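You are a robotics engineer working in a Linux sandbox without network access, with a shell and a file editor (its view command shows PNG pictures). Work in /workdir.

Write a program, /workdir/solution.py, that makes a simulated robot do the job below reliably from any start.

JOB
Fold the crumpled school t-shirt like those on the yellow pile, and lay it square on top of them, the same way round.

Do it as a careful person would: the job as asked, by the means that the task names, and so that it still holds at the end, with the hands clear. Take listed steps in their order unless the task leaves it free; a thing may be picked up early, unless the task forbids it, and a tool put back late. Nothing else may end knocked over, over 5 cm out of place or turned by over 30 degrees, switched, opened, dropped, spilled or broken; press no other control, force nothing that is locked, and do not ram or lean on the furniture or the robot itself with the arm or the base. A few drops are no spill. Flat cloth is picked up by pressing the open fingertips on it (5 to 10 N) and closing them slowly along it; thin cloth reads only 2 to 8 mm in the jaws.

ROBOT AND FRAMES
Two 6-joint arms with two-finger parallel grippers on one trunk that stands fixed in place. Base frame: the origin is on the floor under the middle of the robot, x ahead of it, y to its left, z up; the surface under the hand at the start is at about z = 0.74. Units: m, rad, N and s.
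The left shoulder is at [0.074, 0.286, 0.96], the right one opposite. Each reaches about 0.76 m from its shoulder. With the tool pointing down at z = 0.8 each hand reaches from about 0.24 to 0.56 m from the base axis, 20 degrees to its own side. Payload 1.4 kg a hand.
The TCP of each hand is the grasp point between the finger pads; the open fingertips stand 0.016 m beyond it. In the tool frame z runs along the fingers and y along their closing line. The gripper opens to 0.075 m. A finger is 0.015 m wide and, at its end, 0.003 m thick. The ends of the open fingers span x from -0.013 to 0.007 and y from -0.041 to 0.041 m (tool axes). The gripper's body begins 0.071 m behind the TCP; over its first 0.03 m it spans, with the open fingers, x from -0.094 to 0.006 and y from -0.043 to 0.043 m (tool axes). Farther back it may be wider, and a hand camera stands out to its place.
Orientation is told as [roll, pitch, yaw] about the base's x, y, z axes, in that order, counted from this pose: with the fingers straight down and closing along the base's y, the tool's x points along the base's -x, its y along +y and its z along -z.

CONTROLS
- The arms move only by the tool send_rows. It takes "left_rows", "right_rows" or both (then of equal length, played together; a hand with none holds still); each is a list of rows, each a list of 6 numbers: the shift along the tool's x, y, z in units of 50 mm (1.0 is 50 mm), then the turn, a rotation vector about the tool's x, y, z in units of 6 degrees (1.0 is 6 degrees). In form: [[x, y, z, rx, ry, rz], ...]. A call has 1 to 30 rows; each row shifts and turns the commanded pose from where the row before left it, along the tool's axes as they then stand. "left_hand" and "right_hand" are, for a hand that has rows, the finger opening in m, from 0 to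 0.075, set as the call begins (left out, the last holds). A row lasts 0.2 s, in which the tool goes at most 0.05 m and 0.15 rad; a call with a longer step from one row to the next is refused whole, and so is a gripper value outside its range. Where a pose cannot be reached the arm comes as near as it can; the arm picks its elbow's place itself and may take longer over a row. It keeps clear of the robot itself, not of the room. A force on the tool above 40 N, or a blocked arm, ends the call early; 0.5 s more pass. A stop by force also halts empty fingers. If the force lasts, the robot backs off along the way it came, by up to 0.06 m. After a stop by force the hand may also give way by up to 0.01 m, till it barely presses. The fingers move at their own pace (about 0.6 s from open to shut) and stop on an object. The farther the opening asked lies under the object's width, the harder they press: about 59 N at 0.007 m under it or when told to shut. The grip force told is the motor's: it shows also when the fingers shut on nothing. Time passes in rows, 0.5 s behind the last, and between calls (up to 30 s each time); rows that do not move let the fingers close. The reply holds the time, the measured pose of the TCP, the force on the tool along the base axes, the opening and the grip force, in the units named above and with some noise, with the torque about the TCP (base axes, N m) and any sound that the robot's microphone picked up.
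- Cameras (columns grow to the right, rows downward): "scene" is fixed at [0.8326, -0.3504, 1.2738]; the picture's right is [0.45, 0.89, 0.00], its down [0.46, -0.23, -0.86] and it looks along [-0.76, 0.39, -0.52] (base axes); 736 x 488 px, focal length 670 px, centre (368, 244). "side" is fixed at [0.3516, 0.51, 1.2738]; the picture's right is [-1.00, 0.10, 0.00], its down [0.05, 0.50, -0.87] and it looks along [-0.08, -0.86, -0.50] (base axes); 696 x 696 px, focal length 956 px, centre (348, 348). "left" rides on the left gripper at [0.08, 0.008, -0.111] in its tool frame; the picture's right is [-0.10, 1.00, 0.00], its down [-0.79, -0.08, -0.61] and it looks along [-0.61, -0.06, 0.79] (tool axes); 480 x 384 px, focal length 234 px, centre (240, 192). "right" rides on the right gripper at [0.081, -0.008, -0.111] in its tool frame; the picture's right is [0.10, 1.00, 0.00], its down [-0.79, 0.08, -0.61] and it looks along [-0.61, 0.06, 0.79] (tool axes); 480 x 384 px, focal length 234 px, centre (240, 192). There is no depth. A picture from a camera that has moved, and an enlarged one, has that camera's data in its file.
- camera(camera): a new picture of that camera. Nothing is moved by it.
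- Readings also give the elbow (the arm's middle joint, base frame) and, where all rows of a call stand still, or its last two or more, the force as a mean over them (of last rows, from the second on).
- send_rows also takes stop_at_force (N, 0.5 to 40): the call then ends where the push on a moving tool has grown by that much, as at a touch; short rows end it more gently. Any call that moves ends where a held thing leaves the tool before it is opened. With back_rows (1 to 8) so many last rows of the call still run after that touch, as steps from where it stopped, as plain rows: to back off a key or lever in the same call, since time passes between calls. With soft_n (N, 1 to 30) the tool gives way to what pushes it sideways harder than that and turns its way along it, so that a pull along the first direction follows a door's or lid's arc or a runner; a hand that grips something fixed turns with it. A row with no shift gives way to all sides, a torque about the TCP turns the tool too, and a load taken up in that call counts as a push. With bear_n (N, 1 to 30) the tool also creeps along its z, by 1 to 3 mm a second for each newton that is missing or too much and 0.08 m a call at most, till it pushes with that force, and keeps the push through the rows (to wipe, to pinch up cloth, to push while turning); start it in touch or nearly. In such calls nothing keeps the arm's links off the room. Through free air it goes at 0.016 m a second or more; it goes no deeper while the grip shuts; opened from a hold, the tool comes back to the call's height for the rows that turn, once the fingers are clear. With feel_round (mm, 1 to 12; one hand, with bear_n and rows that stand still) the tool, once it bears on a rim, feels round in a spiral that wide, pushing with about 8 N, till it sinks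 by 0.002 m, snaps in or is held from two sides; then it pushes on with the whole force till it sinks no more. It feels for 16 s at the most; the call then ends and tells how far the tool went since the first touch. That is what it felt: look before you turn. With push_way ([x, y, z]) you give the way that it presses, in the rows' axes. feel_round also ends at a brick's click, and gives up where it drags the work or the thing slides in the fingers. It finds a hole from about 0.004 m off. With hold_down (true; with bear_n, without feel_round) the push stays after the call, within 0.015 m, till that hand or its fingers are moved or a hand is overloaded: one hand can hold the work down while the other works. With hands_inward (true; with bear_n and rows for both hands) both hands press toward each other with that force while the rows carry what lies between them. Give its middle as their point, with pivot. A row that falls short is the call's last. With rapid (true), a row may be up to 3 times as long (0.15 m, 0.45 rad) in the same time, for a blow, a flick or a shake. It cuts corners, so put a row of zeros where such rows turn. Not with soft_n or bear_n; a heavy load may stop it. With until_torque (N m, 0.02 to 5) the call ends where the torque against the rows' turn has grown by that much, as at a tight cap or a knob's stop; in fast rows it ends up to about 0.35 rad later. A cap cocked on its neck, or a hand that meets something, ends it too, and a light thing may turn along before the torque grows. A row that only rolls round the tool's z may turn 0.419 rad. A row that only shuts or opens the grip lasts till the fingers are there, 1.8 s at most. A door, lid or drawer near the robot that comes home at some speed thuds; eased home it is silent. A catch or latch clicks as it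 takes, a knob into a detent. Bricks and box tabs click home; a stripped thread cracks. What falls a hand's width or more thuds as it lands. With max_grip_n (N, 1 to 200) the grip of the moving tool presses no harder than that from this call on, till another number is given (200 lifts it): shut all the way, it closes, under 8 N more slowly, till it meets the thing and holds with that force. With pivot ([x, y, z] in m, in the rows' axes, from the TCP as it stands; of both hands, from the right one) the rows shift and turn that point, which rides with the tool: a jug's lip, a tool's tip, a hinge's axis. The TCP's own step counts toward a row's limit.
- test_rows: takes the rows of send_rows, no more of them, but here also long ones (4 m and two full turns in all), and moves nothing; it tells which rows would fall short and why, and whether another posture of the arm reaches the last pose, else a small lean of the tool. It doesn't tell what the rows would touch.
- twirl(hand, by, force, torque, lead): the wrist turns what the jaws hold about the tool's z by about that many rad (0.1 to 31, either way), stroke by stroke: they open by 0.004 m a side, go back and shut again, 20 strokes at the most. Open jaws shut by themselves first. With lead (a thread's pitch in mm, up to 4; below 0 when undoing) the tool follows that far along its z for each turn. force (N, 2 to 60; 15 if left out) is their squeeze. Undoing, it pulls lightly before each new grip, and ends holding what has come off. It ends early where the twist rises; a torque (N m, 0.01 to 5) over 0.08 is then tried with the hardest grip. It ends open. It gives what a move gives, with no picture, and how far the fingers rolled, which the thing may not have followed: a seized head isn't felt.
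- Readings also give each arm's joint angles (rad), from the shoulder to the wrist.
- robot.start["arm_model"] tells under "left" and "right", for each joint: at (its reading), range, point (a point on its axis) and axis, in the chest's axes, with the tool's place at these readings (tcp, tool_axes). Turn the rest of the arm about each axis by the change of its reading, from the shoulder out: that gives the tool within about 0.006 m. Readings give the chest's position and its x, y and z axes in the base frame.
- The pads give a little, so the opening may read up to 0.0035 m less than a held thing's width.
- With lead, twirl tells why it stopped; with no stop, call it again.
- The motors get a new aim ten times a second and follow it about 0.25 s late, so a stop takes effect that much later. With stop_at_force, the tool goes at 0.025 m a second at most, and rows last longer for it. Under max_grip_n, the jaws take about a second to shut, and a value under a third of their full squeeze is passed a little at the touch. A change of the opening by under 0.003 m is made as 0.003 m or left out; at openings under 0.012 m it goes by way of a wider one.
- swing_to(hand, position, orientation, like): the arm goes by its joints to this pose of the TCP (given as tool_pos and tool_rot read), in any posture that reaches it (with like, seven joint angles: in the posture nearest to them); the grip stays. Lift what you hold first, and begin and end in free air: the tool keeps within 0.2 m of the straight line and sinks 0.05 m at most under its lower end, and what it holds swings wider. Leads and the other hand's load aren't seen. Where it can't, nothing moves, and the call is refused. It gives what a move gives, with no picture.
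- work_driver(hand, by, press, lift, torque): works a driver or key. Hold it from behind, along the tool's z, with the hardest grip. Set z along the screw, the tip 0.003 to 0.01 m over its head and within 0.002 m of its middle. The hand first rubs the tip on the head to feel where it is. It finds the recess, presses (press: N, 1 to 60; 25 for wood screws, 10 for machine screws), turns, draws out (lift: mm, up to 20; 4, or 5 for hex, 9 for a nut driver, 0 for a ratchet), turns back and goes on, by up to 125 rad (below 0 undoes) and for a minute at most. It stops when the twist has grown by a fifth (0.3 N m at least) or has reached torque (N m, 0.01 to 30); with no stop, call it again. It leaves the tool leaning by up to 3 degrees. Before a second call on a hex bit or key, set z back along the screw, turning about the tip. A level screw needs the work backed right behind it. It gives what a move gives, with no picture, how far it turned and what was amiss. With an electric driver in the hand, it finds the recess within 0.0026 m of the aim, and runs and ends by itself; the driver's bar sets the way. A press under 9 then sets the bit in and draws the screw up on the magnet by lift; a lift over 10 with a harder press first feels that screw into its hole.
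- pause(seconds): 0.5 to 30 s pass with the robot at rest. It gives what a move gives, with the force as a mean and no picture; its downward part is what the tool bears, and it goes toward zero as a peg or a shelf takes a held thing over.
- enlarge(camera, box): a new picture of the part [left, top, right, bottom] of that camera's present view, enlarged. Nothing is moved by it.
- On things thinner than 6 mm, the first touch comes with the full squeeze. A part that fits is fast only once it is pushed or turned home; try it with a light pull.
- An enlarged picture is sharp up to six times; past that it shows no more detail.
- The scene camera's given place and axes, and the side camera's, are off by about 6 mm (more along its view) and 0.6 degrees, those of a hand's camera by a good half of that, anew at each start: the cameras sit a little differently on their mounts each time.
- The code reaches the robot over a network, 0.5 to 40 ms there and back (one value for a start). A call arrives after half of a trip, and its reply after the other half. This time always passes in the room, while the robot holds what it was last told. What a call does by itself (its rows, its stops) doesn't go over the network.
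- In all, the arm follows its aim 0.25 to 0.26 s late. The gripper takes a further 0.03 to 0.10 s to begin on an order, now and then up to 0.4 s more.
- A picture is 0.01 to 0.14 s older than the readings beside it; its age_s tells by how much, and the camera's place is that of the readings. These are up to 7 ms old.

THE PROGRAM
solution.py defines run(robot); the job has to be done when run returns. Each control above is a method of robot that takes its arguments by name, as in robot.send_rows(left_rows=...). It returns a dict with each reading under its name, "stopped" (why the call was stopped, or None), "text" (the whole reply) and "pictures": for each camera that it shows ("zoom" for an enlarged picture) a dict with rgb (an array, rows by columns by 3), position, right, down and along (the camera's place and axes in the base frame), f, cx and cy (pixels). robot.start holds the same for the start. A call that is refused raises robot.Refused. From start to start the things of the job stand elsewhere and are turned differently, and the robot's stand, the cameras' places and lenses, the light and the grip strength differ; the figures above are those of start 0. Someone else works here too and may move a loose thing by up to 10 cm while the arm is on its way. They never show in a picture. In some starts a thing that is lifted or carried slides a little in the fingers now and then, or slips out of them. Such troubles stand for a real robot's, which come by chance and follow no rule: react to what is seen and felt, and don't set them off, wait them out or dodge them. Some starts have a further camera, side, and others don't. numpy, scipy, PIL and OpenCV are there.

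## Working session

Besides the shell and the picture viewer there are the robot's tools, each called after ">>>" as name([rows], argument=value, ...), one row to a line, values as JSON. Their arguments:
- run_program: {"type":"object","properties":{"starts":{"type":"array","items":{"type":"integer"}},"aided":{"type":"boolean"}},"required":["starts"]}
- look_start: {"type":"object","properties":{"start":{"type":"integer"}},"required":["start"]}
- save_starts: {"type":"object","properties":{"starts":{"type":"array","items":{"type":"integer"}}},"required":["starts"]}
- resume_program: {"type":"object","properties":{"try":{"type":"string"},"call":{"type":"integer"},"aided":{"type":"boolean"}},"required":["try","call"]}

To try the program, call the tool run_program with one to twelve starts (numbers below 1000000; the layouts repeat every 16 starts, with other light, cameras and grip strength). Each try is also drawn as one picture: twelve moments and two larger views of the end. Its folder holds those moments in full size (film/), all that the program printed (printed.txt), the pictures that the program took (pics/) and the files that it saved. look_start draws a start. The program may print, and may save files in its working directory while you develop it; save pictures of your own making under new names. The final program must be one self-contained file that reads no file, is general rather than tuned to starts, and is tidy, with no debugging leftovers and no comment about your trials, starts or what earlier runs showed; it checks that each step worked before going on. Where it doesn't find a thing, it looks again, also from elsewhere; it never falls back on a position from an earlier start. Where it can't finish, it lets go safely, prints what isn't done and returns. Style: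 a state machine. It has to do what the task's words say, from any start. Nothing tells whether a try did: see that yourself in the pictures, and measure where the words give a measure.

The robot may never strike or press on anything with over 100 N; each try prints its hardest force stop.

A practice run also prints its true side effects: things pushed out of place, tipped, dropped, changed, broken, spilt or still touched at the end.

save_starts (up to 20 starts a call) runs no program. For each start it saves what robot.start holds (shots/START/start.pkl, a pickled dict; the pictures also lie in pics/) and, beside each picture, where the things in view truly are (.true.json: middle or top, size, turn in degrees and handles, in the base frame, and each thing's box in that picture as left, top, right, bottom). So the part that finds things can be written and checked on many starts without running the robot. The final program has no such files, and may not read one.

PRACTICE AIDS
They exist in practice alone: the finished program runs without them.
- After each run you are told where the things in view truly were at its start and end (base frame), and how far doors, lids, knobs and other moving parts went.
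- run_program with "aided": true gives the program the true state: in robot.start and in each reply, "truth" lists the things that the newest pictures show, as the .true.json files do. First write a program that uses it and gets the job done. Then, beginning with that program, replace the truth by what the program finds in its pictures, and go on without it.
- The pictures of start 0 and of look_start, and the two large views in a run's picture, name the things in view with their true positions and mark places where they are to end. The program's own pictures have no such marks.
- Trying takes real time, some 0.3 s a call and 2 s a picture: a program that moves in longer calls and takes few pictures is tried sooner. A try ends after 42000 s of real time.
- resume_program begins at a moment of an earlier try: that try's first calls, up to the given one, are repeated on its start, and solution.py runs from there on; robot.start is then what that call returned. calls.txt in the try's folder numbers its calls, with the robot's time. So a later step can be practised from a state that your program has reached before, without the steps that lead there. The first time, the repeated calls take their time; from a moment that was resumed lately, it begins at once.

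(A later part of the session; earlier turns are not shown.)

```bash
cd /workdir; cat dev/src/50_job*
```

```text
# ---------------------------------------------------------------- the job

# Postures for the first look round: radius, outward swing, height, lean and spin of the tool.
SURVEY = [(0.20, -35, 1.02, 0, 0), (0.30, -35, 0.98, 0, 60), (0.25, -25, 1.08, 20, 0), (0.42, -10, 0.95, 0, -80),
          (0.42, 20, 0.90, 25, 0), (0.33, 40, 0.98, 0, 0), (0.22, 35, 1.02, 0, 0)]
# How far from the hem the hands hold the crease of a side.
CREASE = np.array([0.025, 0.375])
# Ways of the fingertips as (distance, height). Any two corners: from the middle of the place where the shirt is to lie.
CORNER_LAY = np.array([(-0.2, 0.48), (-0.2, 0.39), (-0.14, 0.31), (0.16, 0.08), (0.2, 0.04), (0.2, 0.03)])
# The hem: towards the collar, from where the hem is to lie.
HEM_LAY = np.array([(0.41, 0.49), (0.40, 0.42), (0.37, 0.36), (0.07, 0.08), (0.01, 0.04)])
# The creases of the sides: outwards, from where the first is to lie and from where the second is pinched.
FIRST_TUCK = np.array([(-0.37, 0.38), (-0.345, 0.32), (-0.14, 0.13), (-0.075, 0.05), (-0.035, 0.027), (0.0, 0.018)])
SECOND_TUCK = np.array([(-0.02, 0.03), (-0.075, 0.11), (-0.15, 0.168), (-0.118, 0.155), (-0.09, 0.095), (-0.075, 0.045),
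                        (-0.045, 0.026), (-0.015, 0.018)])
# The middle crease: towards the collar, from where it is pinched.
ROLL = np.array([(0.015, 0.035), (0.07, 0.1), (0.13, 0.124), (0.05, 0.124), (-0.05, 0.115), (-0.125, 0.09), (-0.165, 0.05),
                 (-0.19, 0.022)])
ROLL_TILT, DRAG_HEIGHT = 0.4, 0.065
TIME_LIMIT, STEP_LIMIT = 1100, 90


def crease_routes(profile, side, offset, upper):
    """Routes for both ends of a side's crease in the shirt's frame, with the upper hand at the shoulder."""
    profile = (np.array(profile, float) + (offset, 0)) * (side, 1)
    return {hand: np.insert(profile, 0, along, 1) for hand, along in zip((OTHER[upper], upper), CREASE)}


def part(routes, first, last=None):
    return {hand: route[first:last] for hand, route in routes.items()}


def nearer_hand(xy):
    return min(SIDE, key=lambda hand: np.linalg.norm(xy[:2] - shoulder_axis(hand)[:2]))


class Job:
    """The state machine: each state is a method that returns the next one, or None at the end."""

    def __init__(self, robot):
        self.hands = Hands(robot)
        self.table = self.free = self.things = self.room = self.pile = None
        self.views = self.cloth = self.frame = self.packet = self.ends = self.corners = None
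        self.lead, self.side, self.lay_sign, self.span, self.by_hem = 'left', 1, 1, 0.0, False
        self.folds, self.tries, self.stacking = 0, collections.Counter(), False
        self.undone = 'the shirt is not folded'

    def attempt(self, name, most):
        """Count a try of a step; whether it may still be made before the shirt is shaken out anew."""
        self.tries[name] += 1
        return self.tries[name] <= most

    def pinch(self, grasps, **options):
        self.hands.pinch(grasps, self.cloth.centre, **options)

    # ---- looking

    def survey(self):
        """Look all round, fit the arms' errors, and find the table, the pile and the shirt."""
        hands, views = self.hands, []
        for radius, swing, height, lean, spin in SURVEY:
            goals = {}
            for hand, side in SIDE.items():
                out = heading(np.radians(swing * side))
                R = posed(np.radians((swing + spin) * side), out * np.radians(lean))
                goals[hand] = inverse(hand, at(shoulder_axis(hand)[:2] + radius * out, height), R)[0]
            hands.travel(goals, hold=2)
            views += map(hands.view, SIDE)
        for hand, arm in hands.arms.items():
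            own = [view for view in views if view.lens.hand == hand]
            arm.white = table_white(own)
            for view in own:
                view.classify(arm.white)
        hands.bundle = Bundle(hands.arms, views)
        self.table, bare = find_table(views, hands.bundle.agreed)
        self.free, self.things = find_room(self.table, bare, Map(views, ROOM).cloth)
        self.pile = find_pile(views, self.table)
        for blob in cloth_patches(views, self.table):
            if self.pile is None:
                points = spread_over(ROOM, grown(blob, 15))
                self.pile = find_pile(views + hands.look(points, [nearer_hand(points.mean(0))], least=3), self.table)
        if self.pile is None:
            raise Setback('no pile is in sight')
        self.see_pile()
        self.cloth = self.shirt_in(views, ROOM)
        self.keep('survey', self.cloth.chart, lines=[(self.pile.corners(), (255, 0, 0)), (ROOM.outline(self.room > 0), (0, 0, 255))])  # DEV
        self.see_shirt(points_in(self.cloth.outline))
        return self.take_stock

    def view_pile(self):
        points = at(points_in(self.pile.corners(), 0.06), self.pile.top)
        return self.hands.look(points, [nearer_hand(self.pile.origin)], least=3)

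    def note_pile(self, views):
        """Take over the pile's place from these views; whether they show it well, and about where it was."""
        old = self.pile
        new = find_stack(views, at(old.place(old.badge), old.top))
        self.trace('pile', *((new.origin, new.way, new.top, new.length, new.width, new.badge, new.fullness) if new else ()))  # DEV
        whole = new is not None and new.fullness > 0.93 and old.width - 0.02 < new.width < new.length < COLLAR[0] / 1.6
        if whole:
            self.pile = new
        self.room = depth_in(self.free & ~ROOM.fill(self.pile.corners(0.035)), ROOM)
        relief = np.where(ROOM.fill(self.pile.corners(0.02)), self.pile.top, TABLE)
        relief[grown(self.things, 10) & ~ROOM.fill(self.pile.corners(0.2))] = TABLE + 0.11
        for arm in self.hands.arms.values():
            arm.relief = relief
        return whole and np.abs(new.corners() - old.corners()).max() < 0.04

    def see_pile(self):
        """Measure the pile from near by, and once more if it is not where it was."""
        if not self.note_pile(self.view_pile()):
            self.note_pile(self.view_pile())

    def shirt_in(self, views, grid):
        """The largest patch of cloth on the table beside the pile."""
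        self.views, views = views, list(map(copy.copy, views))
        for view in views:
            view.clear = view.clear & ~view.cover([self.pile.block(TABLE, 0.008)])
        chart = Map(views, grid)
        chart.cloth &= ROOM.sample(self.table, grid.xy) > 0.5
        blobs = chart.blobs()
        if not blobs:
            raise Setback('the shirt is not where it was')
        return Cloth(chart, blobs[0])

    def see_shirt(self, expected, hands=tuple(SIDE), least=1):
        """Look at the points where the shirt should be, and then at whatever of its outline is still unseen."""
        grid = around(expected.mean(0), max(0.42, np.ptp(expected, axis=0).max() / 2 + 0.1))
        views = self.hands.look(expected, hands, least=least)
        self.cloth = self.shirt_in(views, grid)
        for _ in range(2):
            unseen = grown(self.cloth.mask, 4) & ~self.cloth.chart.seen & ~grid.fill(self.pile.corners(0.04))
            if unseen.sum() < 30 or any(arm.holding for arm in self.hands.arms.values()):
                break
            views += self.hands.look(spread_over(grid, grown(unseen, 12), 40), hands, rounds=1)
            self.cloth = self.shirt_in(views, grid)

    def see_packet(self, frame):
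        """Look at the packet from at least two sides, with the hands that are near it."""
        hands = [hand for hand in SIDE if np.linalg.norm(frame.origin - shoulder_axis(hand)[:2]) < 0.75] or list(SIDE)
        self.see_shirt(points_in(frame.place(box((-0.12, 0.12), (-0.1, 0.1)))), hands, 2)

    def take_stock(self):
        """Tell from the shirt's shape how far the work has got, and choose the next step."""
        cloth, pile = self.cloth, self.pile
        badge = cloth.badge(0.012 if self.folds > 1 else 0.004)
        if self.folds > 1 and badge is not None:
            self.packet = packet = Packet(cloth.grid, cloth.mask, badge, TABLE + 0.02)
            self.trace('packet', packet.origin, packet.way, np.array([packet.length, packet.width, packet.fullness, packet.overhang]), packet.badge, badge[2])  # DEV
            self.keep('packet', cloth.chart, [badge], cloth.mask, [(packet.corners(), (255, 0, 0))])  # DEV
            neat = packet.fullness > 0.88 and packet.overhang < 0.022 and abs(packet.badge[1]) < 0.022
            if neat and abs(packet.width - pile.width - 0.005) < 0.027:
                if self.folds > 2 and abs(packet.length - pile.length - 0.008) < 0.027:
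                    return self.stage
                if abs(packet.length - COLLAR[0]) < 0.035 and self.attempt('roll', 3):
                    return self.roll
        if self.folds and badge is not None:
            fit, self.frame, self.side = max((match(cloth, HALF_FOLDED * (1, side)) + (side,) for side in (1, -1)), key=cheapest)
            self.trace('half', round(fit, 3), self.side, self.frame.origin, self.frame.way, self.frame.local(badge))  # DEV
            if fit > 0.89 and self.attempt('second side', 3):
                return self.second_side
        fit, self.frame = match(cloth, FLAT)
        body_fit, body = match(cloth, BODY)
        self.trace('stock', round(fit, 3), round(body_fit, 3), self.frame.origin, self.frame.way, badge is not None and self.frame.local(badge))  # DEV
        self.keep('stock', cloth.chart, [], cloth.mask, [(self.frame.place(FLAT), (0, 255, 0)), (body.place(BODY), (255, 0, 0))])  # DEV
        if fit > max(body_fit, 0.8):
            return self.judge_lay(fit, badge is not None)
        held = [] if self.ends is None else cloth.held_corners(self.ends)
        body, misses = settle(body, cloth, RIM[LOWER])
        self.frame = body if body_fit > 0.7 and np.percentile(np.abs(misses), 80) < 0.011 else cloth.find_hem(held)
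        if self.frame is not None and self.attempt('hem', 5):
            return self.take_hem
        self.corners = held and cloth.likely_sleeves(held)
        return self.take_corners if self.corners and self.attempt('corners', 4) else self.take_tip

    def judge_lay(self, fit, face_up):
        """The next step for a shirt that lies about flat: to fold it, to turn it over, or to lay one of its ends anew."""
        self.frame, misses = settle(self.frame, self.cloth, RIM)
        top, hem = (np.percentile(np.abs(misses[end]), 80) for end in (~LOWER, LOWER))
        self.trace('lay', self.frame.origin, self.frame.way, np.array([top, hem]), (misses[::3] * 1000).round())  # DEV
        allowed = 0.014 + 0.003 * self.tries['hem']
        if face_up and max(top, hem) < allowed and fit > 0.85 and self.attempt('first side', 3):
            return self.first_side
        if not self.attempt('hem', 5):
            return self.take_tip
        if top < 0.03 and not face_up:
            return self.turn_over
        return self.take_sleeves if hem > top and self.by_hem else self.take_hem

    # ---- opening the shirt out

    def trail_site(self, lead):
        """The effort, frame and route for drawing the shirt out behind one hand."""
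        route, ends = [(-0.22, 0, 0.56), (-0.1, 0, 0.47), (0.27, 0, 0.2)], [(-0.2, 0, 0), (-0.05, 0, 0)]
        plan = {lead: route + ends, OTHER[lead]: ends}
        sites = find_sites(self.room, box((-0.2, 0.3), (-0.08, 0.08)),
                           lambda place: sum(strain(*item).sum(1) for item in place(plan).items()),
                           SIDE[lead] * np.radians(np.arange(-30, 151, 15)))
        effort, site = min(((cost + 0.03 * (bearing(site.way) - SIDE[lead]) ** 2, site) for cost, site in sites), key=cheapest)
        return effort, site, site.above(route)

    def take_tip(self):
        """Pinch up the most pointed place of the outline."""
        cloth, options = self.cloth, []
        for hand in SIDE:
            effort = self.trail_site(hand)[0]
            for index in np.argsort(cloth.bluntness)[:150:6]:
                grasps, cost = self.hands.choose({hand: cloth.grip_at(index, 0.025)})
                options.append((effort + cloth.bluntness[index] + 0.05 * cost, hand, grasps))
        _, self.lead, grasps = min(options, key=cheapest)
        self.pinch(grasps)
        return self.start_afresh

    def start_afresh(self):
        """Forget all progress: the shirt is in one hand, by any place."""
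        self.folds, self.lay_sign, self.ends, self.stacking = 0, 1, None, False
        self.undone = 'the shirt is not folded'
        self.tries.clear()
        return self.trail

    def trail(self):
        """Let the shirt hang from one hand and draw it out on the table, so that its lowest corner lies free."""
        hands, lead = self.hands, self.lead
        site, route = self.trail_site(lead)[1:]
        here = hands[lead].tip
        hands.carry({lead: [at(here, max(here[2], TABLE + 0.25)), at((here + route[0]) / 2, TABLE + 0.5), *route]}, firm=0)
        self.see_shirt(points_in(site.place(box((-0.24, 0.08), (-0.08, 0.08)))), [OTHER[lead]])
        corner = self.cloth.grip_at(self.cloth.tip_towards(-site.way))
        self.trace('trail', lead, site.origin, site.way, 'tip', site.local(corner[0]))  # DEV
        self.keep('trail', self.cloth.chart, [corner[0]], self.cloth.mask)  # DEV
        self.tries['trail'] += 1
        if self.tries['trail'] == 1:
            hands.let_go([lead])
            self.pinch(hands.choose({lead: corner})[0])
            return self.trail
        self.pinch(hands.choose({OTHER[lead]: corner})[0])
        return self.try_span

    def try_span(self):
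        """Hold the shirt up taut: if the hands are not far apart they have no opposite corners, and one lets go."""
        if self.hold_taut() > 0.405 or self.tries['trail'] > 2:
            return self.lay_down
        self.hands.let_go([OTHER[self.lead]], OPEN)
        self.hands.stand_aside([OTHER[self.lead]])
        return self.trail

    def spread_site(self, span):
        """The frame and routes for laying the shirt down from two corners so far apart."""
        plan, hem = abreast(CORNER_LAY, self.lay_sign * span), abreast([(-0.14, 0)], self.lay_sign * 0.3)
        footprint = np.array([(0.21, span / 2), (0.24, 0), (0.21, -span / 2), (0, -0.19), (-0.17, -0.16), (-0.17, 0.16), (0, 0.19)])
        site = find_sites(self.room, footprint, lambda place: route_strain(place(plan)) + route_strain(place(hem)),
                          uncrossed(plan))[0][1]
        return site, site.routes(plan)

    def hold_taut(self):
        """Lift the shirt with both hands and draw them apart; returns the length of cloth between them."""
        hands = self.hands
        apart = np.clip(np.linalg.norm(hands['left'].tip - hands['right'].tip), 0.25, 0.43)
        hands.hang({hand: route[0] for hand, route in
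                    self.spread_site(0.48)[0].routes(abreast([(-0.17, 0.48)], self.lay_sign * apart)).items()})
        self.span = hands.stretch(0.52) - 0.012
        self.trace('taut', round(self.span, 3))  # DEV
< truncated lines 264-267 >
...hey are no farther apart than those of the hem, lay it as by those."""
        self.side = self.lay_sign
        return self.lay_flat if self.hold_taut() < 2 * HEM[1] + 0.005 else self.lay_down

    def lay_down(self):
        """Draw the shirt down on the table from both hands, with its lowest part trailing."""
        site, routes = self.spread_site(self.span)
        self.trace('spread', round(self.span, 3), site.origin, site.way)  # DEV
        self.hands.carry(routes, firm=0.05)
        return self.leave(routes, site.place(box((-0.2, 0.24), (-self.span / 2 - 0.03, self.span / 2 + 0.03))), False)

    def leave(self, routes, outline, by_hem):
        """Let go at the ends of the routes, and look at the shirt where it should lie."""
        self.ends, self.lay_sign, self.by_hem = np.array([route[-1, :2] for route in routes.values()]), 1, by_hem
        self.hands.let_go(list(SIDE))
        self.see_shirt(points_in(outline))
        return self.take_stock

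    def take_corners(self):
        """Pinch the two corners that are most likely the sleeves."""
        grips = [self.cloth.grip_at(corner) for corner in self.corners]
        self.pinch(min((self.hands.choose(dict(zip(SIDE, grips[::order]))) for order in (1, -1)), key=lambda option: option[1])[0])
        self.ends = None
        return self.spread

    def take_pair(self, corner, outwards):
        """Pinch a corner of the pattern and its mirror image; returns the side of the shirt that the left hand has."""
        cloth, frame = self.cloth, self.frame
        corners = [cloth.grip_at(cloth.tip_towards(np.multiply(outwards, (1, side)) @ frame.axes, frame.place(corner * (1, side)), 0.06))
                   for side in (1, -1)]
        options = []
        for side in (1, -1):
            grasps, cost = self.hands.choose(dict(zip(SIDE, corners[::side])))
            options.append((cost - 3 * side * frame.way[0], side, grasps))
        cost, side, grasps = min(options, key=cheapest)
        self.span, self.ends, self.folds = np.linalg.norm(corners[0][0] - corners[1][0]), None, 0
        self.trace('pair', round(cost, 2), side, 'span', self.span)  # DEV
        self.pinch(grasps)
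        return side

    def take_sleeves(self):
        """Pinch both sleeves, to lay the shirt down with the same face up."""
        self.lay_sign = self.take_pair(SLEEVE, (0.3, 1))
        return self.spread

    def turn_over(self):
        """Pinch both sleeves, to lay the shirt down the other way, with the other face up."""
        self.lay_sign = -self.take_pair(SLEEVE, (0.3, 1))
        return self.spread

    def take_hem(self):
        """Pinch both corners of the hem."""
        self.side = self.take_pair(HEM, (-1, 1))
        return self.lay_flat

    def lay_flat(self):
        """Hold the shirt up by its hem, and draw it down with the collar trailing, where a crease will be in reach."""
        hands, plan = self.hands, abreast(HEM_LAY, self.side * min(self.span, 0.3))
        creases = [crease_routes([(0, 0)], side, 0.09, upper) for side in (1, -1) for upper in SIDE]

        def effort(place):
            return route_strain(place(plan)) + np.min([crease_strain(place(ends)) for ends in creases], 0)

        cost, self.frame = find_sites(self.room, SHIRT, effort, uncrossed(plan))[0]
        self.trace('lay site', self.frame.origin, self.frame.way, round(cost, 2))  # DEV
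        routes = self.frame.routes(plan)
        hands.hang({hand: route[0] for hand, route in routes.items()})
        hands.carry(part(routes, 1), firm=0.5, step=0.04, tilts=np.outer([0, 0, 0.3, 0.5], self.frame.way))
        return self.leave(routes, self.frame.place(SHIRT), True)

    # ---- folding

    def crease_grasps(self, frame, ends, along, **plans):
        """Grasps and their cost for both ends of a crease that runs along a way, with the fingers closing across it."""
        return self.hands.choose({hand: (frame.place(end[0, :2]), along) for hand, end in ends.items()}, 0.25, **plans)

    def middle_crease(self, frame, along, half):
        """The better grasps for rolling the crease across a strip, their cost, and the side that the left hand has."""
        onwards = [(at(ROLL[index, 0] * frame.way, ROLL[index, 1]), tilt * frame.way) for index, tilt in ((2, 0), (-1, ROLL_TILT))]
        return min((self.crease_grasps(frame, abreast([(along, 0)], 2 * half * side), across(frame.way), onwards=onwards) + (side,)
                    for side in (1, -1)), key=lambda option: option[1])

    def strip_sites(self, side, upper):
        """Costs and frames for laying the first crease, such that the other two will be in reach."""
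        half, fold = self.pile.width / 2, COLLAR[0] - self.pile.length
        plan = crease_routes(np.r_[FIRST_TUCK, [(0.04, 0.08)]], side, half, upper)

        def effort(place):
            second = [crease_strain(place(crease_routes([(0, 0)], -side, half, hand))) for hand in SIDE]
            middle = [crease_strain(place(abreast([(fold, 0)], span)), [0.05])
                      + route_strain(place(abreast([(fold + ROLL[-1, 0] - 0.07, 0.1)], span))) for span in (-0.156, 0.156)]
            return route_strain(place(plan)) + np.min(second, 0) + np.min(middle, 0)

        sites = []
        for cost, site in find_sites(self.room, HALF_FOLDED[::5] * (1, -side), effort, uncrossed(plan))[:7]:
            second = min(self.crease_grasps(site, crease_routes([(0, 0)], -side, half, hand), site.way)[1] for hand in SIDE)
            middle = self.middle_crease(site, fold, half - 0.014)[1]
            sites.append((3 * cost + min(second, 20) + min(middle, 20) + 0.3 * abs(site.angle_to(self.pile)), site))
        return sorted(sites, key=cheapest)

    def first_side(self):
        """Hang the shirt from the crease of one side, and lay it down with that side beneath."""
        hands, frame, half, options = self.hands, self.frame, self.pile.width / 2, []
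        for side, upper in itertools.product((1, -1), SIDE):
            ends = crease_routes([(-0.003, 0)], side, half, upper)
            if SIDE[upper] * frame.way[1] > -0.3 and self.crease_grasps(frame, ends, frame.way)[1] < 12:
                for effort, site in self.strip_sites(side, upper)[:2]:
                    routes = site.routes(crease_routes(FIRST_TUCK, side, half, upper))
                    grasps, cost = self.crease_grasps(frame, ends, frame.way, turning=frame.angle_to(site),
                                                      goals={hand: route[-1] for hand, route in routes.items()})
                    options.append((cost + effort, side, site, routes, grasps))
        self.trace('first', [(round(o[0], 1), o[1], o[2].origin, round(np.degrees(bearing(o[2].way)))) for o in options])  # DEV
        if not options:
            return self.take_hem
        _, side, site, routes, grasps = min(options, key=cheapest)
        self.trace('  grasps', grasps and [(h, g[0], np.r_[yaw_and_lean(g[1])]) for h, g in grasps.items()])  # DEV
        self.pinch(grasps)
        self.folds, self.ends = 1, None
        hands.hang({hand: route[0] for hand, route in routes.items()})
        hands.lay_crease(part(routes, 1), side * across(site.way))
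        self.see_shirt(points_in(site.place(HALF_FOLDED * (1, -side))))
        return self.take_stock

    def second_side(self):
        """Pinch the other crease, lift it till its side hangs, and lay it back with that side beneath."""
        hands, side, wanted = self.hands, self.side, self.pile.width - 0.002
        frame, misses = settle(self.frame, self.cloth, (RIM * (1, side))[RIM[:, 1] > -0.06])
        edge = frame.local(self.cloth.outline) * (1, -side)
        edge = edge[(edge[:, 0] > 0.07) & (edge[:, 0] < 0.37) & (edge[:, 1] > 0)]
        first = np.polyval(np.polyfit(*edge.T, 1), CREASE)
        ends = np.c_[CREASE, side * (np.clip(2 * first[1], wanted, wanted + 0.012) - 0.008 - first)]
        self.trace('second', frame.origin, frame.way, first, ends[:, 1], np.abs(misses).max().round(3))  # DEV
        self.keep('first', self.cloth.chart, frame.place(ends), self.cloth.mask, [(frame.place(SHIRT), (0, 255, 0))])  # DEV
        grasps, cost = min((self.crease_grasps(frame, dict(zip(order, ends[:, None])), frame.way)
                            for order in itertools.permutations(SIDE)), key=lambda option: option[1])
        self.trace('tuck', round(cost, 2), grasps and [(h, g[0], np.r_[yaw_and_lean(g[1])]) for h, g in grasps.items()])  # DEV
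        self.pinch(grasps)
        self.folds, out = 2, side * across(frame.way)
        routes = {hand: at(spot + SECOND_TUCK[:, :1] * out, TABLE + SECOND_TUCK[:, 1]) for hand, (spot, _) in grasps.items()}
        hands.carry(part(routes, 0, 3), firm=2, step=0.045)
        hands.lay_crease(part(routes, 3), out)
        self.see_shirt(points_in(frame.place(box((0, COLLAR[0]), (-0.1, 0.1)))))
        return self.take_stock

    def roll(self):
        """Pinch the middle crease, and draw it low over the hem, so that the lower half rolls beneath the upper."""
        hands, strip = self.hands, self.packet
        length, half = self.pile.length + 0.008, strip.width / 2 - 0.014
        crease = strip.moved((strip.length / 2 - length, 0))
        grasps, cost, side = self.middle_crease(crease, 0, half)
        self.trace('roll', round(cost, 2), grasps and [(h, g[0], np.r_[yaw_and_lean(g[1])]) for h, g in grasps.items()])  # DEV
        self.pinch(grasps, opening=0.045, top=0.04)
        self.folds, routes = 3, crease.routes(abreast(ROLL, side * (2 * half + 0.004)))
        hands.carry(part(routes, 0, 5), firm=6, step=0.045)
        hands.lay_crease(part(routes, 5), -strip.way, ROLL_TILT)
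        self.see_pile()
        self.see_packet(crease.moved((ROLL[-1, 0] + length / 2, 0)))
        return self.take_stock

    # ---- stacking

    def stage(self):
        """Slide the packet round the pile until it lies in line with it, beyond its collar."""
        packet, pile = self.packet, self.pile
        self.undone = 'the folded shirt is not on the pile'
        badge = at(pile.place(pile.badge), pile.top)
        seen = find_badge(self.views, badge, 0.12)
        if seen is not None and np.linalg.norm((seen - badge)[:2]) > 0.025:
            self.see_pile()
            pile = self.pile
        distance, (along, sideways) = (pile.length + packet.length) / 2 + 0.028, pile.local(packet.origin)
        allowed = 0.012 + 0.005 * self.tries['stage']
        if abs(sideways) < allowed and abs(pile.angle_to(packet)) < 6 * allowed and -0.025 < along - distance < 0.05:
            return self.stack if self.attempt('stack', 3) else None
        if not self.attempt('stage', 7):
            return None
        self.see_packet(self.hands.shove(way_round(pile, packet, distance), TABLE, 7))
        return self.take_stock

    def stack(self):
        """Take the packet by the middle of its fold, and draw it up onto the pile."""
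        hands, packet, pile = self.hands, self.packet, self.pile
        hand, step = nearer_hand(pile.origin), pile.top - TABLE
        spot, goal = packet.place((0.004 - packet.length / 2, 0)), pile.place((0.012 - packet.length / 2, 0))
        line, far = Frame(spot, goal - spot), np.linalg.norm(goal - spot)
        route = line.above([(-0.012, 0, 0.04), (-0.008, 0, step + 0.05), (0.06, 0, step + DRAG_HEIGHT),
                            (far - 0.07, 0, step + DRAG_HEIGHT), (far - 0.03, 0, step + 0.038), (far, 0, step + 0.018)])
        grasps, cost = hands.choose({hand: (spot, across(packet.way))}, 0.5, {hand: route[-1]})
        self.trace('stack', hand, round(cost, 2), grasps and np.r_[yaw_and_lean(grasps[hand][1])], spot, goal)  # DEV
        self.pinch(grasps, top=0.04)
        self.stacking = True
        hands.carry({hand: route[:3]}, packet.angle_to(pile), firm=4, step=0.035)
        hands.carry({hand: route[3:]}, tilts=np.outer([-0.2, -0.5, -0.6], line.way), firm=4, step=0.03)
        hands.stay([hand], grip={hand: 0.03}, touching=True)
        hands.rise([hand], pile.top + 0.11, firm=2)
        return self.square_up

    def square_up(self):
        """See how the packet lies on the pile, and slide it square if it does not."""
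        views = self.view_pile()
        badge = find_badge(views, at(self.pile.place(self.packet.badge), self.pile.top + 0.015), 0.1)
        if badge is None:
            self.stacking = False
            raise Setback('the badge does not show on the pile')
        pile, packet = locate_on_pile(views, self.pile, self.packet, badge)
        shift, askew = packet.local(pile.origin), packet.angle_to(pile)
        error = np.linalg.norm(shift) + 0.11 * abs(askew)
        self.trace('on pile', badge, 'pile', pile.origin, round(self.pile.angle_to(pile), 3), 'shift', shift, round(askew, 3), round(error, 3))  # DEV
        self.keep('stacked', Map(views, around(pile.origin, 0.24), pile.top + 0.008), lines=[(pile.corners(), (255, 0, 0)), (packet.corners(), (0, 0, 255))])  # DEV
        if error > 0.012 + 0.002 * self.tries['square'] and self.attempt('square', 4):
            shift, askew = beyond(shift, askew)
            self.hands.shove([packet.moved(share * shift, share * askew) for share in np.linspace(0, 1, 4)], pile.top + 0.006, 3.5)
            return self.square_up
        self.undone = 'the shirt does not lie square on the pile' if error > 0.025 else None
        return None

    # ---- when something goes wrong

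    def recover(self):
        """After a setback: go on with the shirt as it hangs from one hand, or let it go and look for it anew."""
        hands = self.hands
        hanging = [hand for hand, arm in hands.arms.items() if arm.holding and arm.tip[2] > TABLE + 0.22]
        if hanging:
            self.lead = hanging[0]
            hands.let_go([OTHER[self.lead]], OPEN)
            return self.start_afresh
        hands.let_go(list(SIDE), OPEN)
        if self.room is None:
            return self.survey if self.attempt('survey', 2) else None
        if self.stacking:
            return self.square_up
        self.see_pile()
        self.see_shirt(spread_over(ROOM, self.table & (np.linalg.norm(ROOM.xy, axis=-1) < 0.85)))
        self.see_shirt(points_in(self.cloth.outline))
        return self.take_stock

    def finish(self):
        """Leave the hands open and clear of everything."""
        self.hands.let_go([hand for hand, arm in self.hands.arms.items() if arm.width < 0.02], OPEN)
        self.hands.stand_aside(list(SIDE))


def run(robot):
    job = Job(robot)
    state = job.survey
    for _ in range(STEP_LIMIT):
        if state is None or job.hands.time > TIME_LIMIT:
            break
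        try:
            state = state()
        except (Setback, ValueError, IndexError, TypeError) as setback:
            print('setback:', setback)
            state = job.recover
    try:
        job.finish()
    except Setback as setback:
        print('the hands are not parked:', setback)
    print('not done: ' + job.undone if job.undone else 'the shirt lies folded on the pile')
```

```bash
cd /workdir; cat dev/src/30_move*
```

```text
# ---------------------------------------------------------------- moving

# The radius of gyration of the folded shirt.
GYRATION = 0.08
PARKED = {hand: np.array([0.25 * side, 0.0, 1.75, 1.35, 0.0, 0.0]) for hand, side in SIDE.items()}


class Setback(Exception):
    """A step did not work out; the job lets go and takes stock anew."""


class Hands:
    """Moves both arms along true fingertip poses and takes their pictures."""

    def __init__(self, robot):
        self.robot = robot
        self.arms = {hand: Arm(hand, robot.start) for hand in SIDE}
        self.lookouts, self.bundle, self.time = {}, None, 0.0

    def __getitem__(self, hand):
        return self.arms[hand]

    def send(self, aims, grip=None, touching=False, **options):
        """Play commanded poses, one a row, and check the hold; returns how many were played up to one that fell short."""
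        length = len(next(iter(aims.values()))[0])
        for first in range(0, length, 30):
            call = dict(options)
            for hand, (places, axes) in aims.items():
                arm = self.arms[hand]
                p = np.r_[[arm.aim[0]], places[first:first + 30]]
                R = np.r_[[arm.aim[1]], axes[first:first + 30]]
                shifts = np.einsum('nji,nj->ni', R[:-1], np.diff(p, axis=0)) / 0.05
                turns = Rotation.from_matrix(np.swapaxes(R[:-1], 1, 2) @ R[1:]).as_rotvec() / np.radians(6)
                call[hand + '_rows'] = np.hstack([shifts, turns]).tolist()
                if grip and hand in grip:
                    call[hand + '_hand'] = float(grip[hand])
                    arm.holding &= grip[hand] == 0
            try:
                reply = self.robot.send_rows(**call)
            except self.robot.Refused as refusal:
                raise Setback('a move was refused: %s' % refusal)
            self.time = reply['time']
            for hand, (places, axes) in aims.items():
                self.arms[hand].aim = places[:first + 30][-1], axes[:first + 30][-1]
            for arm in self.arms.values():
                arm.note(reply)
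            short = re.search(r'row (\d+)', ' '.join(note for name, note in reply.items() if 'out of reach' in name))
            self.trace_call(call, reply)  # DEV
            if short or reply['stopped'] or first + 30 >= length:
                for hand in aims:
                    self._follow(self.arms[hand], bool(short or reply['stopped']), touching)
            for arm in self.arms.values():
                if arm.holding and arm.width < 0.0006:
                    arm.holding = False
                    raise Setback('the shirt slipped from the fingers')
            if reply['stopped']:
                raise Setback('a move was stopped: %s' % reply['stopped'])
            if short:
                return first + int(short[1])
        return length

    @staticmethod
    def _follow(arm, cut_short, touching):
        """Keep the commanded pose in step with the robot's, which a stop or a push shifts."""
        if touching and not cut_short:
            arm.unsure = True
            return
        share = 1.0 if cut_short or arm.unsure else 0.4
        lag = Rotation.from_matrix(arm.read[1] @ arm.aim[1].T).as_rotvec()
        arm.aim = arm.aim[0] + share * (arm.read[0] - arm.aim[0]), turn(share * lag) @ arm.aim[1]
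        arm.unsure = cut_short

    def play(self, aims, step=0.048, swing=0.145, hold=0, skips=4, **options):
        """Follow commanded poses, equally many for each hand, at an even pace; a few that fall short are skipped."""
        paths, costs = {}, []
        for hand, (places, axes) in aims.items():
            aim = self.arms[hand].aim
            paths[hand] = places, turns = np.r_[[aim[0]], places], Rotation.from_matrix(np.r_[[aim[1]], axes])
            costs += [np.linalg.norm(np.diff(places, axis=0), axis=1) / step,
                      (turns[:-1].inv() * turns[1:]).magnitude() / swing]
        clock = np.r_[0, np.cumsum(np.max(costs, 0) + 1e-6)]
        ticks = np.r_[np.linspace(0, clock[-1], int(np.ceil(clock[-1])) + 1)[1:], [clock[-1]] * hold]
        rows = {hand: (np.stack([np.interp(ticks, clock, column) for column in places.T], -1), Slerp(clock, turns)(ticks).as_matrix())
                for hand, (places, turns) in paths.items()}
        done = self.send(rows, **options)
        if done < len(ticks) - hold:
            if not skips:
                raise Setback('a move fell short')
            onwards = min(done + 1, len(ticks) - 1)
            self.play({hand: (places[onwards:], axes[onwards:]) for hand, (places, axes) in rows.items()},
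                      step, swing, hold, skips - 1, **options)

    def glide(self, paths, **options):
        """Follow true fingertip poses."""
        self.play({hand: self.arms[hand].command(np.reshape(tips, (-1, 3)), np.reshape(axes, (-1, 3, 3)))
                   for hand, (tips, axes) in paths.items()}, **options)

    def stay(self, hands, rows=1, **options):
        self.send({hand: tuple(np.repeat(part[None], rows, 0) for part in self.arms[hand].aim) for hand in hands}, **options)

    def course(self, hand, pose, points, turns=0.0, tilts=(0.0, 0.0), firm=0.3, other=None):
        """Fingertip poses from a pose through points, and their cost; the tool is to turn and tilt as given."""
        points = np.r_[[pose[0]], np.reshape(points, (-1, 3))]
        shares = np.linspace(0, 1, len(points))[1:]
        yaw, tilt = yaw_and_lean(pose[1])
        turns = np.r_[0, turns * shares if np.isscalar(turns) else turns]
        tilts = np.r_[[tilt], np.broadcast_to(tilts, (len(shares), 2))]
        marks = np.linspace(0, len(shares), 3 * len(shares) + 1)[1:]
        path = np.stack([np.interp(marks, np.arange(len(points)), column) for column in np.c_[points, turns, tilts].T], -1)
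        axes, cost = self.arms[hand].axes_along(pose[1], path[:, :3], yaw + path[:, 3], path[:, 4:], firm, other)
        return (path[:, :3], axes), cost

    def carry(self, routes, turns=0.0, tilts=(0.0, 0.0), firm=0.3, **options):
        """Take the fingertips through points, turning and tilting the tools, and leaning them as the reach asks."""
        paths, order = {}, list(routes)
        for hand in order + order[:-1]:
            other = self.arms[OTHER[hand]]
            body = None if other.hand in routes else other.balls
            if other.hand in paths:
                body = balls(other.hand, other.solve(*paths[other.hand])[0])
            paths[hand] = self.course(hand, self.arms[hand].pose, routes[hand], turns, tilts, firm, body)[0]
        self.glide(paths, **options)

    def hang(self, goals, shares=(0.05, 0.35, 0.75, 1), rises=(0.25, 0.6, 0.9, 1)):
        """Lift the shirt with both hands to two places, never drawing them farther apart than at either end."""
        tips = {hand: arm.tip for hand, arm in self.arms.items()}
        middle, line = (tips['left'] + tips['right']) / 2, (tips['left'] - tips['right'])[:2]
        new_middle, new_line = (goals['left'] + goals['right']) / 2, (goals['left'] - goals['right'])[:2]
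        swing = wrap(bearing(new_line) - np.pi / 2) - wrap(bearing(line) - np.pi / 2)
        shares, rises = np.array(shares), np.array(rises)
        halves = (np.linalg.norm(line) * (1 - shares) + np.linalg.norm(new_line) * shares) / 2
        centres = middle[:2] + shares[:, None] * (new_middle - middle)[:2]
        offsets = halves[:, None] * heading(bearing(line) + shares * swing)
        self.carry({hand: at(centres + side * offsets, tips[hand][2] + rises * (goals[hand][2] - tips[hand][2]))
                    for hand, side in SIDE.items()}, swing * shares, firm=0.05)

    def lay_crease(self, routes, out, tilt=0.6):
        """Bring a held crease down along routes, tilt it outwards, and leave it with a stroke that lays its ridge flat."""
        tilts = -out * np.minimum(np.linspace(0, tilt + 0.2, len(routes['left'])), tilt)[:, None]
        self.carry(routes, tilts=tilts, firm=6, step=0.04)
        self.stay(routes, grip={hand: 0.025 for hand in routes}, touching=True)
        self.carry({hand: route[-1] + at(np.outer([0.02, 0.025], out), [0.012, 0.09]) for hand, route in routes.items()},
                   tilts=tilts[-1], firm=2, step=0.04)

    def stretch(self, longest):
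        """Draw the hands apart step by step till the cloth holds them back; returns the length between them."""
        left, right = self.arms['left'], self.arms['right']
        line = unit(left.tip - right.tip)
        lag = 0.0
        while lag < 0.014 and np.linalg.norm(left.tip - right.tip) < longest:
            self.carry({hand: self.arms[hand].pose[0] + 0.018 * side * line for hand, side in SIDE.items()}, touching=True)
            lag = (left.aim[0] - left.read[0] - right.aim[0] + right.read[0]) @ line
        left.unsure = right.unsure = False
        return np.linalg.norm(left.tip - right.tip) - 0.3 * lag

    def travel(self, goals, **options):
        """Go by the joints to joint angles, on the shortest of several ways that keeps the arms clear."""
        now = {hand: arm.joints for hand, arm in self.arms.items()}
        last = {**now, **goals}
        free = [hand for hand in SIDE if not self.arms[hand].holding]
        parked = {**now, **{hand: PARKED[hand] for hand in free}}

        def aside(posture, swing, lift):
            return {hand: q + np.array([swing * SIDE[hand], -lift, 0, lift / 2, 0, 0]) * (hand in free)
                    for hand, q in posture.items()}

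        def legs(one, two):
            return [[two]] + [[{**one, hand: two[hand]}, two] for hand in SIDE]

        plans = legs(now, last) + [out + back for out in legs(now, parked) for back in legs(parked, last)]
        for detour in ((0.15, 0), (0.4, 0), (0, 0.25), (0.3, 0.25)):
            leave, come = aside(now, *detour), aside(last, *detour)
            plans += [[leave, last], [come, last], [leave, come, last]]
        cost, aims = min((self._passage([now] + plan) for plan in plans), key=cheapest)
        if cost > 9:  # DEV
            self.trace('travel cost', round(cost, 1))  # DEV
        self.play({hand: aim for hand, aim in aims.items() if hand in goals or np.ptp(aim[0], axis=0).max() > 0.01},
                  step=0.07, swing=0.26, rapid=True, **options)

    def _passage(self, postures):
        """The cost of going through postures of both arms without sinking low, and the commanded poses on the way."""
        shares, aims, ways, faults = np.linspace(0, 1, 17)[:, None], {}, {}, 0
        for hand, arm in self.arms.items():
            q = np.concatenate([one[hand] + shares * (two[hand] - one[hand]) for one, two in zip(postures, postures[1:])])
            places, axes = forward(hand, q)[:2]
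            places[:, 2] = np.maximum(places[:, 2], min(places[0, 2], places[-1, 2], TABLE + 0.18))
            aims[hand], (ways[hand], inside) = (places[1:], axes[1:]), inverse(hand, places, axes)
            faults += shortfall(np.minimum(own_gap(hand, ways[hand], arm.relief), inside / 10), 0.002)
        gaps = gap_between(*(balls(hand, ways[hand]) for hand in SIDE))
        length = np.abs(np.diff(np.hstack(list(ways.values())), axis=0)).max(1).sum()
        return length + 1500 * (faults + shortfall(gaps, CLEARANCE)) + 100 * shortfall(gaps, 0.025), aims

    def stand_aside(self, hands):
        """Park empty hands high up before their own shoulders."""
        self.rise(hands)
        self.travel({hand: PARKED[hand] for hand in hands})

    def rise(self, hands, height=TABLE + 0.11, **options):
        """Lift hands straight out of the cloth."""
        low = [hand for hand in hands if self.arms[hand].pose[0][2] < height - 0.01]
        if low:
            self.carry({hand: at(self.arms[hand].pose[0], height) for hand in low}, **options)

    def let_go(self, hands, opening=0.03):
        if hands:
            self.stay(hands, grip={hand: opening for hand in hands}, touching=True)
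            self.rise(hands)

    def view(self, hand):
        view = View(hand, self.robot.camera(camera=hand)['pictures'][hand], self.arms)
        if self.arms[hand].white is not None:
            view.classify(self.arms[hand].white)
        return view

    def _lookouts(self, hand):
        """Many high postures of an arm, with the place and axes of its camera."""
        if hand not in self.lookouts:
            q = np.random.default_rng(0).uniform([-1.1, -0.5, 0.6, 0.9, -0.6, -1.95], [1.1, 0.9, 1.9, 1.46, 0.6, 1.95],
                                                 (9000, 6))
            p, R = forward(hand, q)[:2]
            good = (p[:, 2] > TABLE + 0.2) & (R[:, 2, 2] < -0.7) & (np.abs(p[:, 1]) < 0.66)
            good &= own_gap(hand, q, self.arms[hand].relief) > 0.02
            side = SIDE[hand]
            axes = np.array([[-0.1 * side, 0.995, 0], [-0.785, -0.079 * side, -0.615], [-0.612, -0.061 * side, 0.789]])
            self.lookouts[hand] = q[good], p[good] + R[good] @ HAND_CAMERA, axes @ np.swapaxes(R[good], 1, 2)
        return self.lookouts[hand]

    def _best_lookout(self, hand, points, known, other, taken, focus):
        """The posture whose picture adds the most to what is known of these points, and shows all those in focus."""
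        def gain(shown):
            return np.maximum(shown - known, 0).mean(1) + 0.3 * shown[:, focus].min(1, initial=1)

        q, places, axes = self._lookouts(hand)
        rays = points - places[:, None]
        local = rays @ np.swapaxes(axes, 1, 2)
        cells = np.clip(local[..., :2] / np.maximum(local[..., 2:], 1e-3) * [SIDE[hand], 1] * 50 + 60, 0, 119).astype(int)
        clear = np.zeros((120, 120), np.uint8)
        clear[23:98, 13:108] = 1
        cv2.fillPoly(clear, [(GRIPPER_OUTLINE * 50 + 60).astype(np.int32)], 0)
        quality = grown(clear, -3)[cells[..., 1], cells[..., 0]] * (0.4 - 0.6 * unit(rays)[..., 2] ** 3)
        effort = np.abs(q - self.arms[hand].joints).max(1)
        for view in taken:
            effort += 10 * (np.linalg.norm(places - view.lens.position, axis=1) < 0.1)
        order = np.argsort(0.03 * effort - gain(quality))[:150]
        ways, room = unit(rays[order]), other - places[order, None]
        hidden = (np.linalg.norm(np.cross(ways[:, :, None], room[:, None]), axis=-1) < BALLS[:, 4] + 0.025).any(-1)
        quality = quality[order] * ~hidden
        score = gain(quality) - 0.03 * effort[order]
        score += 10 * np.minimum(gap_between(balls(hand, q[order]), other) - 0.04, 0)
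        return q[order[np.argmax(score)]], quality[np.argmax(score)]

    def look(self, points, hands=tuple(SIDE), rounds=3, least=1):
        """Views from empty hands that together show these points; where several are asked for, each shows their middle."""
        self.rise(hands)
        known, views = np.zeros(len(points)), []
        focus = np.linalg.norm(points - points.mean(0), axis=1) < 0.08 * (least > 1)
        for _ in range(rounds):
            goals, expected = {}, known
            for hand in sorted(hands, key=lambda name: -SIDE[name] * points[:, 1].mean()):
                other = OTHER[hand]
                if other in goals:
                    body = balls(other, goals[other])
                elif other in hands:
                    body = balls(other, PARKED[other])
                else:
                    body = self.arms[other].balls
                goals[hand], quality = self._best_lookout(hand, points, 0.8 * expected, body, views, focus)
                expected = np.maximum(expected, quality)
            self.travel(goals, grip={hand: OPEN for hand in hands}, hold=3)
            for view in map(self.view, hands):
                views.append(view)
                shown = ndimage.map_coordinates(view.clear, view.lens.project(points)[:, ::-1].T, order=0)
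                known = np.maximum(known, shown * (0.4 - 0.6 * unit(points - view.lens.position)[:, 2] ** 3))
            if (known > 0.45).mean() >= 0.97 and len(views) >= least:
                break
        self.bundle.add(views)
        return views

    def pinch_poses(self, hand, spot, closing, slant, goal, turning, onwards):
        """Tool axes that reach a spot with level fingertips, their joint angles and costs; the best first.

        The tool is to turn by so much on its way to a goal, or else to go onwards by a list of (shift, tilt).
        """
        yaws = np.radians(np.arange(0, 360, 15)) + bearing(closing)
        yaws, leans = (a.ravel() for a in np.meshgrid(yaws, np.radians(np.arange(-45, 46, 5))))
        R = posed(yaws, heading(yaws) * leans[:, None])
        cost = 1.5 * leans ** 2 + (wrap(yaws + np.pi / 2 - bearing(closing), np.pi) / slant) ** 2
        useful = (cost < 20) & (inverse(hand, at(spot, TABLE + 0.05), R)[1] > -0.3)
        R, cost = R[useful], cost[useful]
        shifts, tilts = map(np.array, zip((0 * UP, (0, 0)), (0.07 * UP, (0, 0)), *onwards))
        q, slack = self.arms[hand].solve(at(spot, TABLE) + shifts, turn(at(-across(tilts), 0.0)) @ R[:, None])
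        base = shoulder_axis(hand)[:2]
        roll = q[:, 0, 5] - turning + (0 if goal is None else bearing(goal[:2] - base) - bearing(spot - base))
        cost += 0.05 * (q[:, 0, 5] ** 2 + roll ** 2) + 5 * np.maximum(np.abs(roll) - 1.9, 0) - 4 * np.clip(slack, -0.5, 0).sum(1)
        order = np.argsort(cost)
        order = order[slack[order, :2].min(1) > 0][:40]
        return R[order], q[order], cost[order]

    def choose(self, grips, slant=0.6, goals=None, turning=0.0, onwards=()):
        """The best (spot, tool axes) for one or both hands at their (spot, way inwards), and the cost."""
        axes, joints, costs = zip(*(self.pinch_poses(hand, spot, across(inward), slant, goals and goals[hand], turning, onwards)
                                    for hand, (spot, inward) in grips.items()))
        total = costs[0]
        if len(grips) > 1:
            one, two = grips
            gaps = gap_between(balls(one, joints[0][:, None]), balls(two, joints[1][None]))
            total = costs[0][:, None] + costs[1] + 60 * np.maximum(0.03 - gaps.min(-1), 0)
            total[gaps[..., :2].min(-1) < CLEARANCE] = np.inf
        if not np.isfinite(total).any():
            return None, np.inf
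        picks = np.unravel_index(total.argmin(), total.shape)
        return {hand: (grips[hand][0], own[pick]) for hand, own, pick in zip(grips, axes, picks)}, total.min()

    def press(self, grasps, opening, force, z=TABLE, top=0.025):
        """Bring open fingertips over each (spot, axes), and press them on the cloth."""
        self.rise(list(grasps), z + 0.07)
        above = {hand: self.arms[hand].solve(at(spot, z + 0.07), R)[0] for hand, (spot, R) in grasps.items()}
        idle = [hand for hand in SIDE if hand not in grasps and not self.arms[hand].holding]
        if idle:
            above[idle[0]] = PARKED[idle[0]]
        self.travel(above, grip={hand: opening for hand in grasps})
        self.bear(grasps, force, z, top, 3)

    def bear(self, grasps, force, z, top, rows):
        """Come down from the top of the cloth to a height, and bear on it for so many rows."""
        self.glide({hand: ([at(spot, z + top), at(spot, z + 0.004)], [R, R]) for hand, (spot, R) in grasps.items()},
                   step=0.025, touching=True)
        self.stay(grasps, rows, bear_n=force, touching=True)
        for hand in grasps:
            arm = self.arms[hand]
            arm.aim = at(arm.aim[0], arm.read[0][2] - 0.001 * force), arm.aim[1]

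    def pinch(self, grasps, centre, opening=0.04, top=0.025):
        """Press open fingertips on the cloth and close them along it; an empty hand tries again, harder and farther in."""
        if grasps is None:
            raise Setback('the shirt is out of reach')
        self.press(grasps, opening, 6, TABLE, top)
        for last in (False, True):
            self.stay(grasps, grip={hand: 0.0 for hand in grasps}, max_grip_n=50, touching=True)
            for hand in grasps:
                self.arms[hand].holding = self.arms[hand].width > 0.0008
            grasps = {hand: (spot + 0.007 * unit(centre - spot), R) for hand, (spot, R) in grasps.items() if not self.arms[hand].holding}
            if not grasps:
                return
            if last:
                raise Setback('the fingers shut on nothing')
            self.glide({hand: (at(spot, TABLE + top), R) for hand, (spot, R) in grasps.items()}, hold=2,
                       grip={hand: opening for hand in grasps})
            self.bear(grasps, 9, TABLE, top, 6)

    def level_axes(self, hand, tips, turns, left):
        """Tool axes that keep both fingertips level through as many points as they can, turning so; and their cost.

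        It costs what is given in left to stop at a point.
        """
        yaws, leans = np.radians(np.arange(0, 360, 10))[:, None, None] + turns[:, None], np.radians(np.arange(-48, 49, 4))
        R = posed(yaws + 0 * leans, heading(yaws) * leans[:, None])
        q, slack = self.arms[hand].solve(tips[:, None], R)
        slack[:, 0] = np.minimum(slack[:, 0], self.arms[hand].solve(tips[0] + 0.06 * UP, R[:, 0])[1])
        costs = np.where(slack > 0, 0.5 * leans ** 2 + 0.03 * q[..., 5] ** 2 + 2 * np.maximum(0.1 - slack, 0), np.inf)
        totals = np.maximum.accumulate(costs.min(2), 1) + left
        yaw, last = np.unravel_index(totals.argmin(), totals.shape)
        return R[yaw, np.arange(len(tips)), costs[yaw].argmin(1)][:last + 1], totals.min()

    def shove(self, frames, z, force):
        """Press one open hand on the packet and slide it through frames; returns the last that the hand gets to."""
        turns, options = np.unwrap([frames[0].angle_to(frame) for frame in frames]), []
        left = np.linalg.norm([frames[-1].origin - frame.origin for frame in frames], axis=1) + 0.1 * np.abs(turns[-1] - turns)
        shift = frames[0].local(frames[-1].origin)
        lever = -GYRATION ** 2 * turns[-1] * across(shift) / (shift @ shift + 1e-5)
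        for hand, offset in itertools.product(SIDE, (0, 0.02, 0.04, 0.06)):
            hold = np.clip(lever + offset * unit(frames[-1].local(shoulder_axis(hand))), (-0.065, -0.042), (0.05, 0.042))
            tips = at([frame.place(hold) for frame in frames], z)
            stops = 10 * left + (left > 0) + 2 * (left > 0.8 * left[0]) + offset * (3 + 60 * (left[0] - left))
            axes, cost = self.level_axes(hand, tips, turns, stops)
            options.append((cost, hand, tips[:len(axes)], axes))
        cost, hand, tips, axes = min(options, key=cheapest)
        self.trace('shove', hand, round(cost, 2), len(tips), len(frames), np.r_[yaw_and_lean(axes[0])], np.r_[yaw_and_lean(axes[-1])], 'hold', frames[0].local(tips[0]), tips[-1], round(turns[-1], 2), shift)  # DEV
        if len(tips) < 2:
            raise Setback('the folded shirt is out of reach')
        self.press({hand: (tips[0, :2], axes[0])}, OPEN, force, z, 0.035)
        sunk = self.arms[hand].pose[0][2] - z
        self.glide({hand: (tips[1:] + sunk * UP, axes[1:])}, step=0.03, swing=0.12, bear_n=force, touching=True)
        self.rise([hand], z + 0.11, firm=2)
        return frames[len(tips) - 1]


def shortfall(gaps, wanted):
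    """By how much the gaps on a way fall below what is wanted, and below those at its ends."""
    return max(min(wanted, gaps[0], gaps[-1]) - gaps.min(), 0)


def yaw_and_lean(R):
    """The yaw and lean from which posed gives these tool axes."""
    lean = unit(R[:2, 2]) * np.arctan2(np.linalg.norm(R[:2, 2]), -R[2, 2])
    return bearing(-(turn(at(across(lean), 0.0)) @ R)[:, 0]), lean
```

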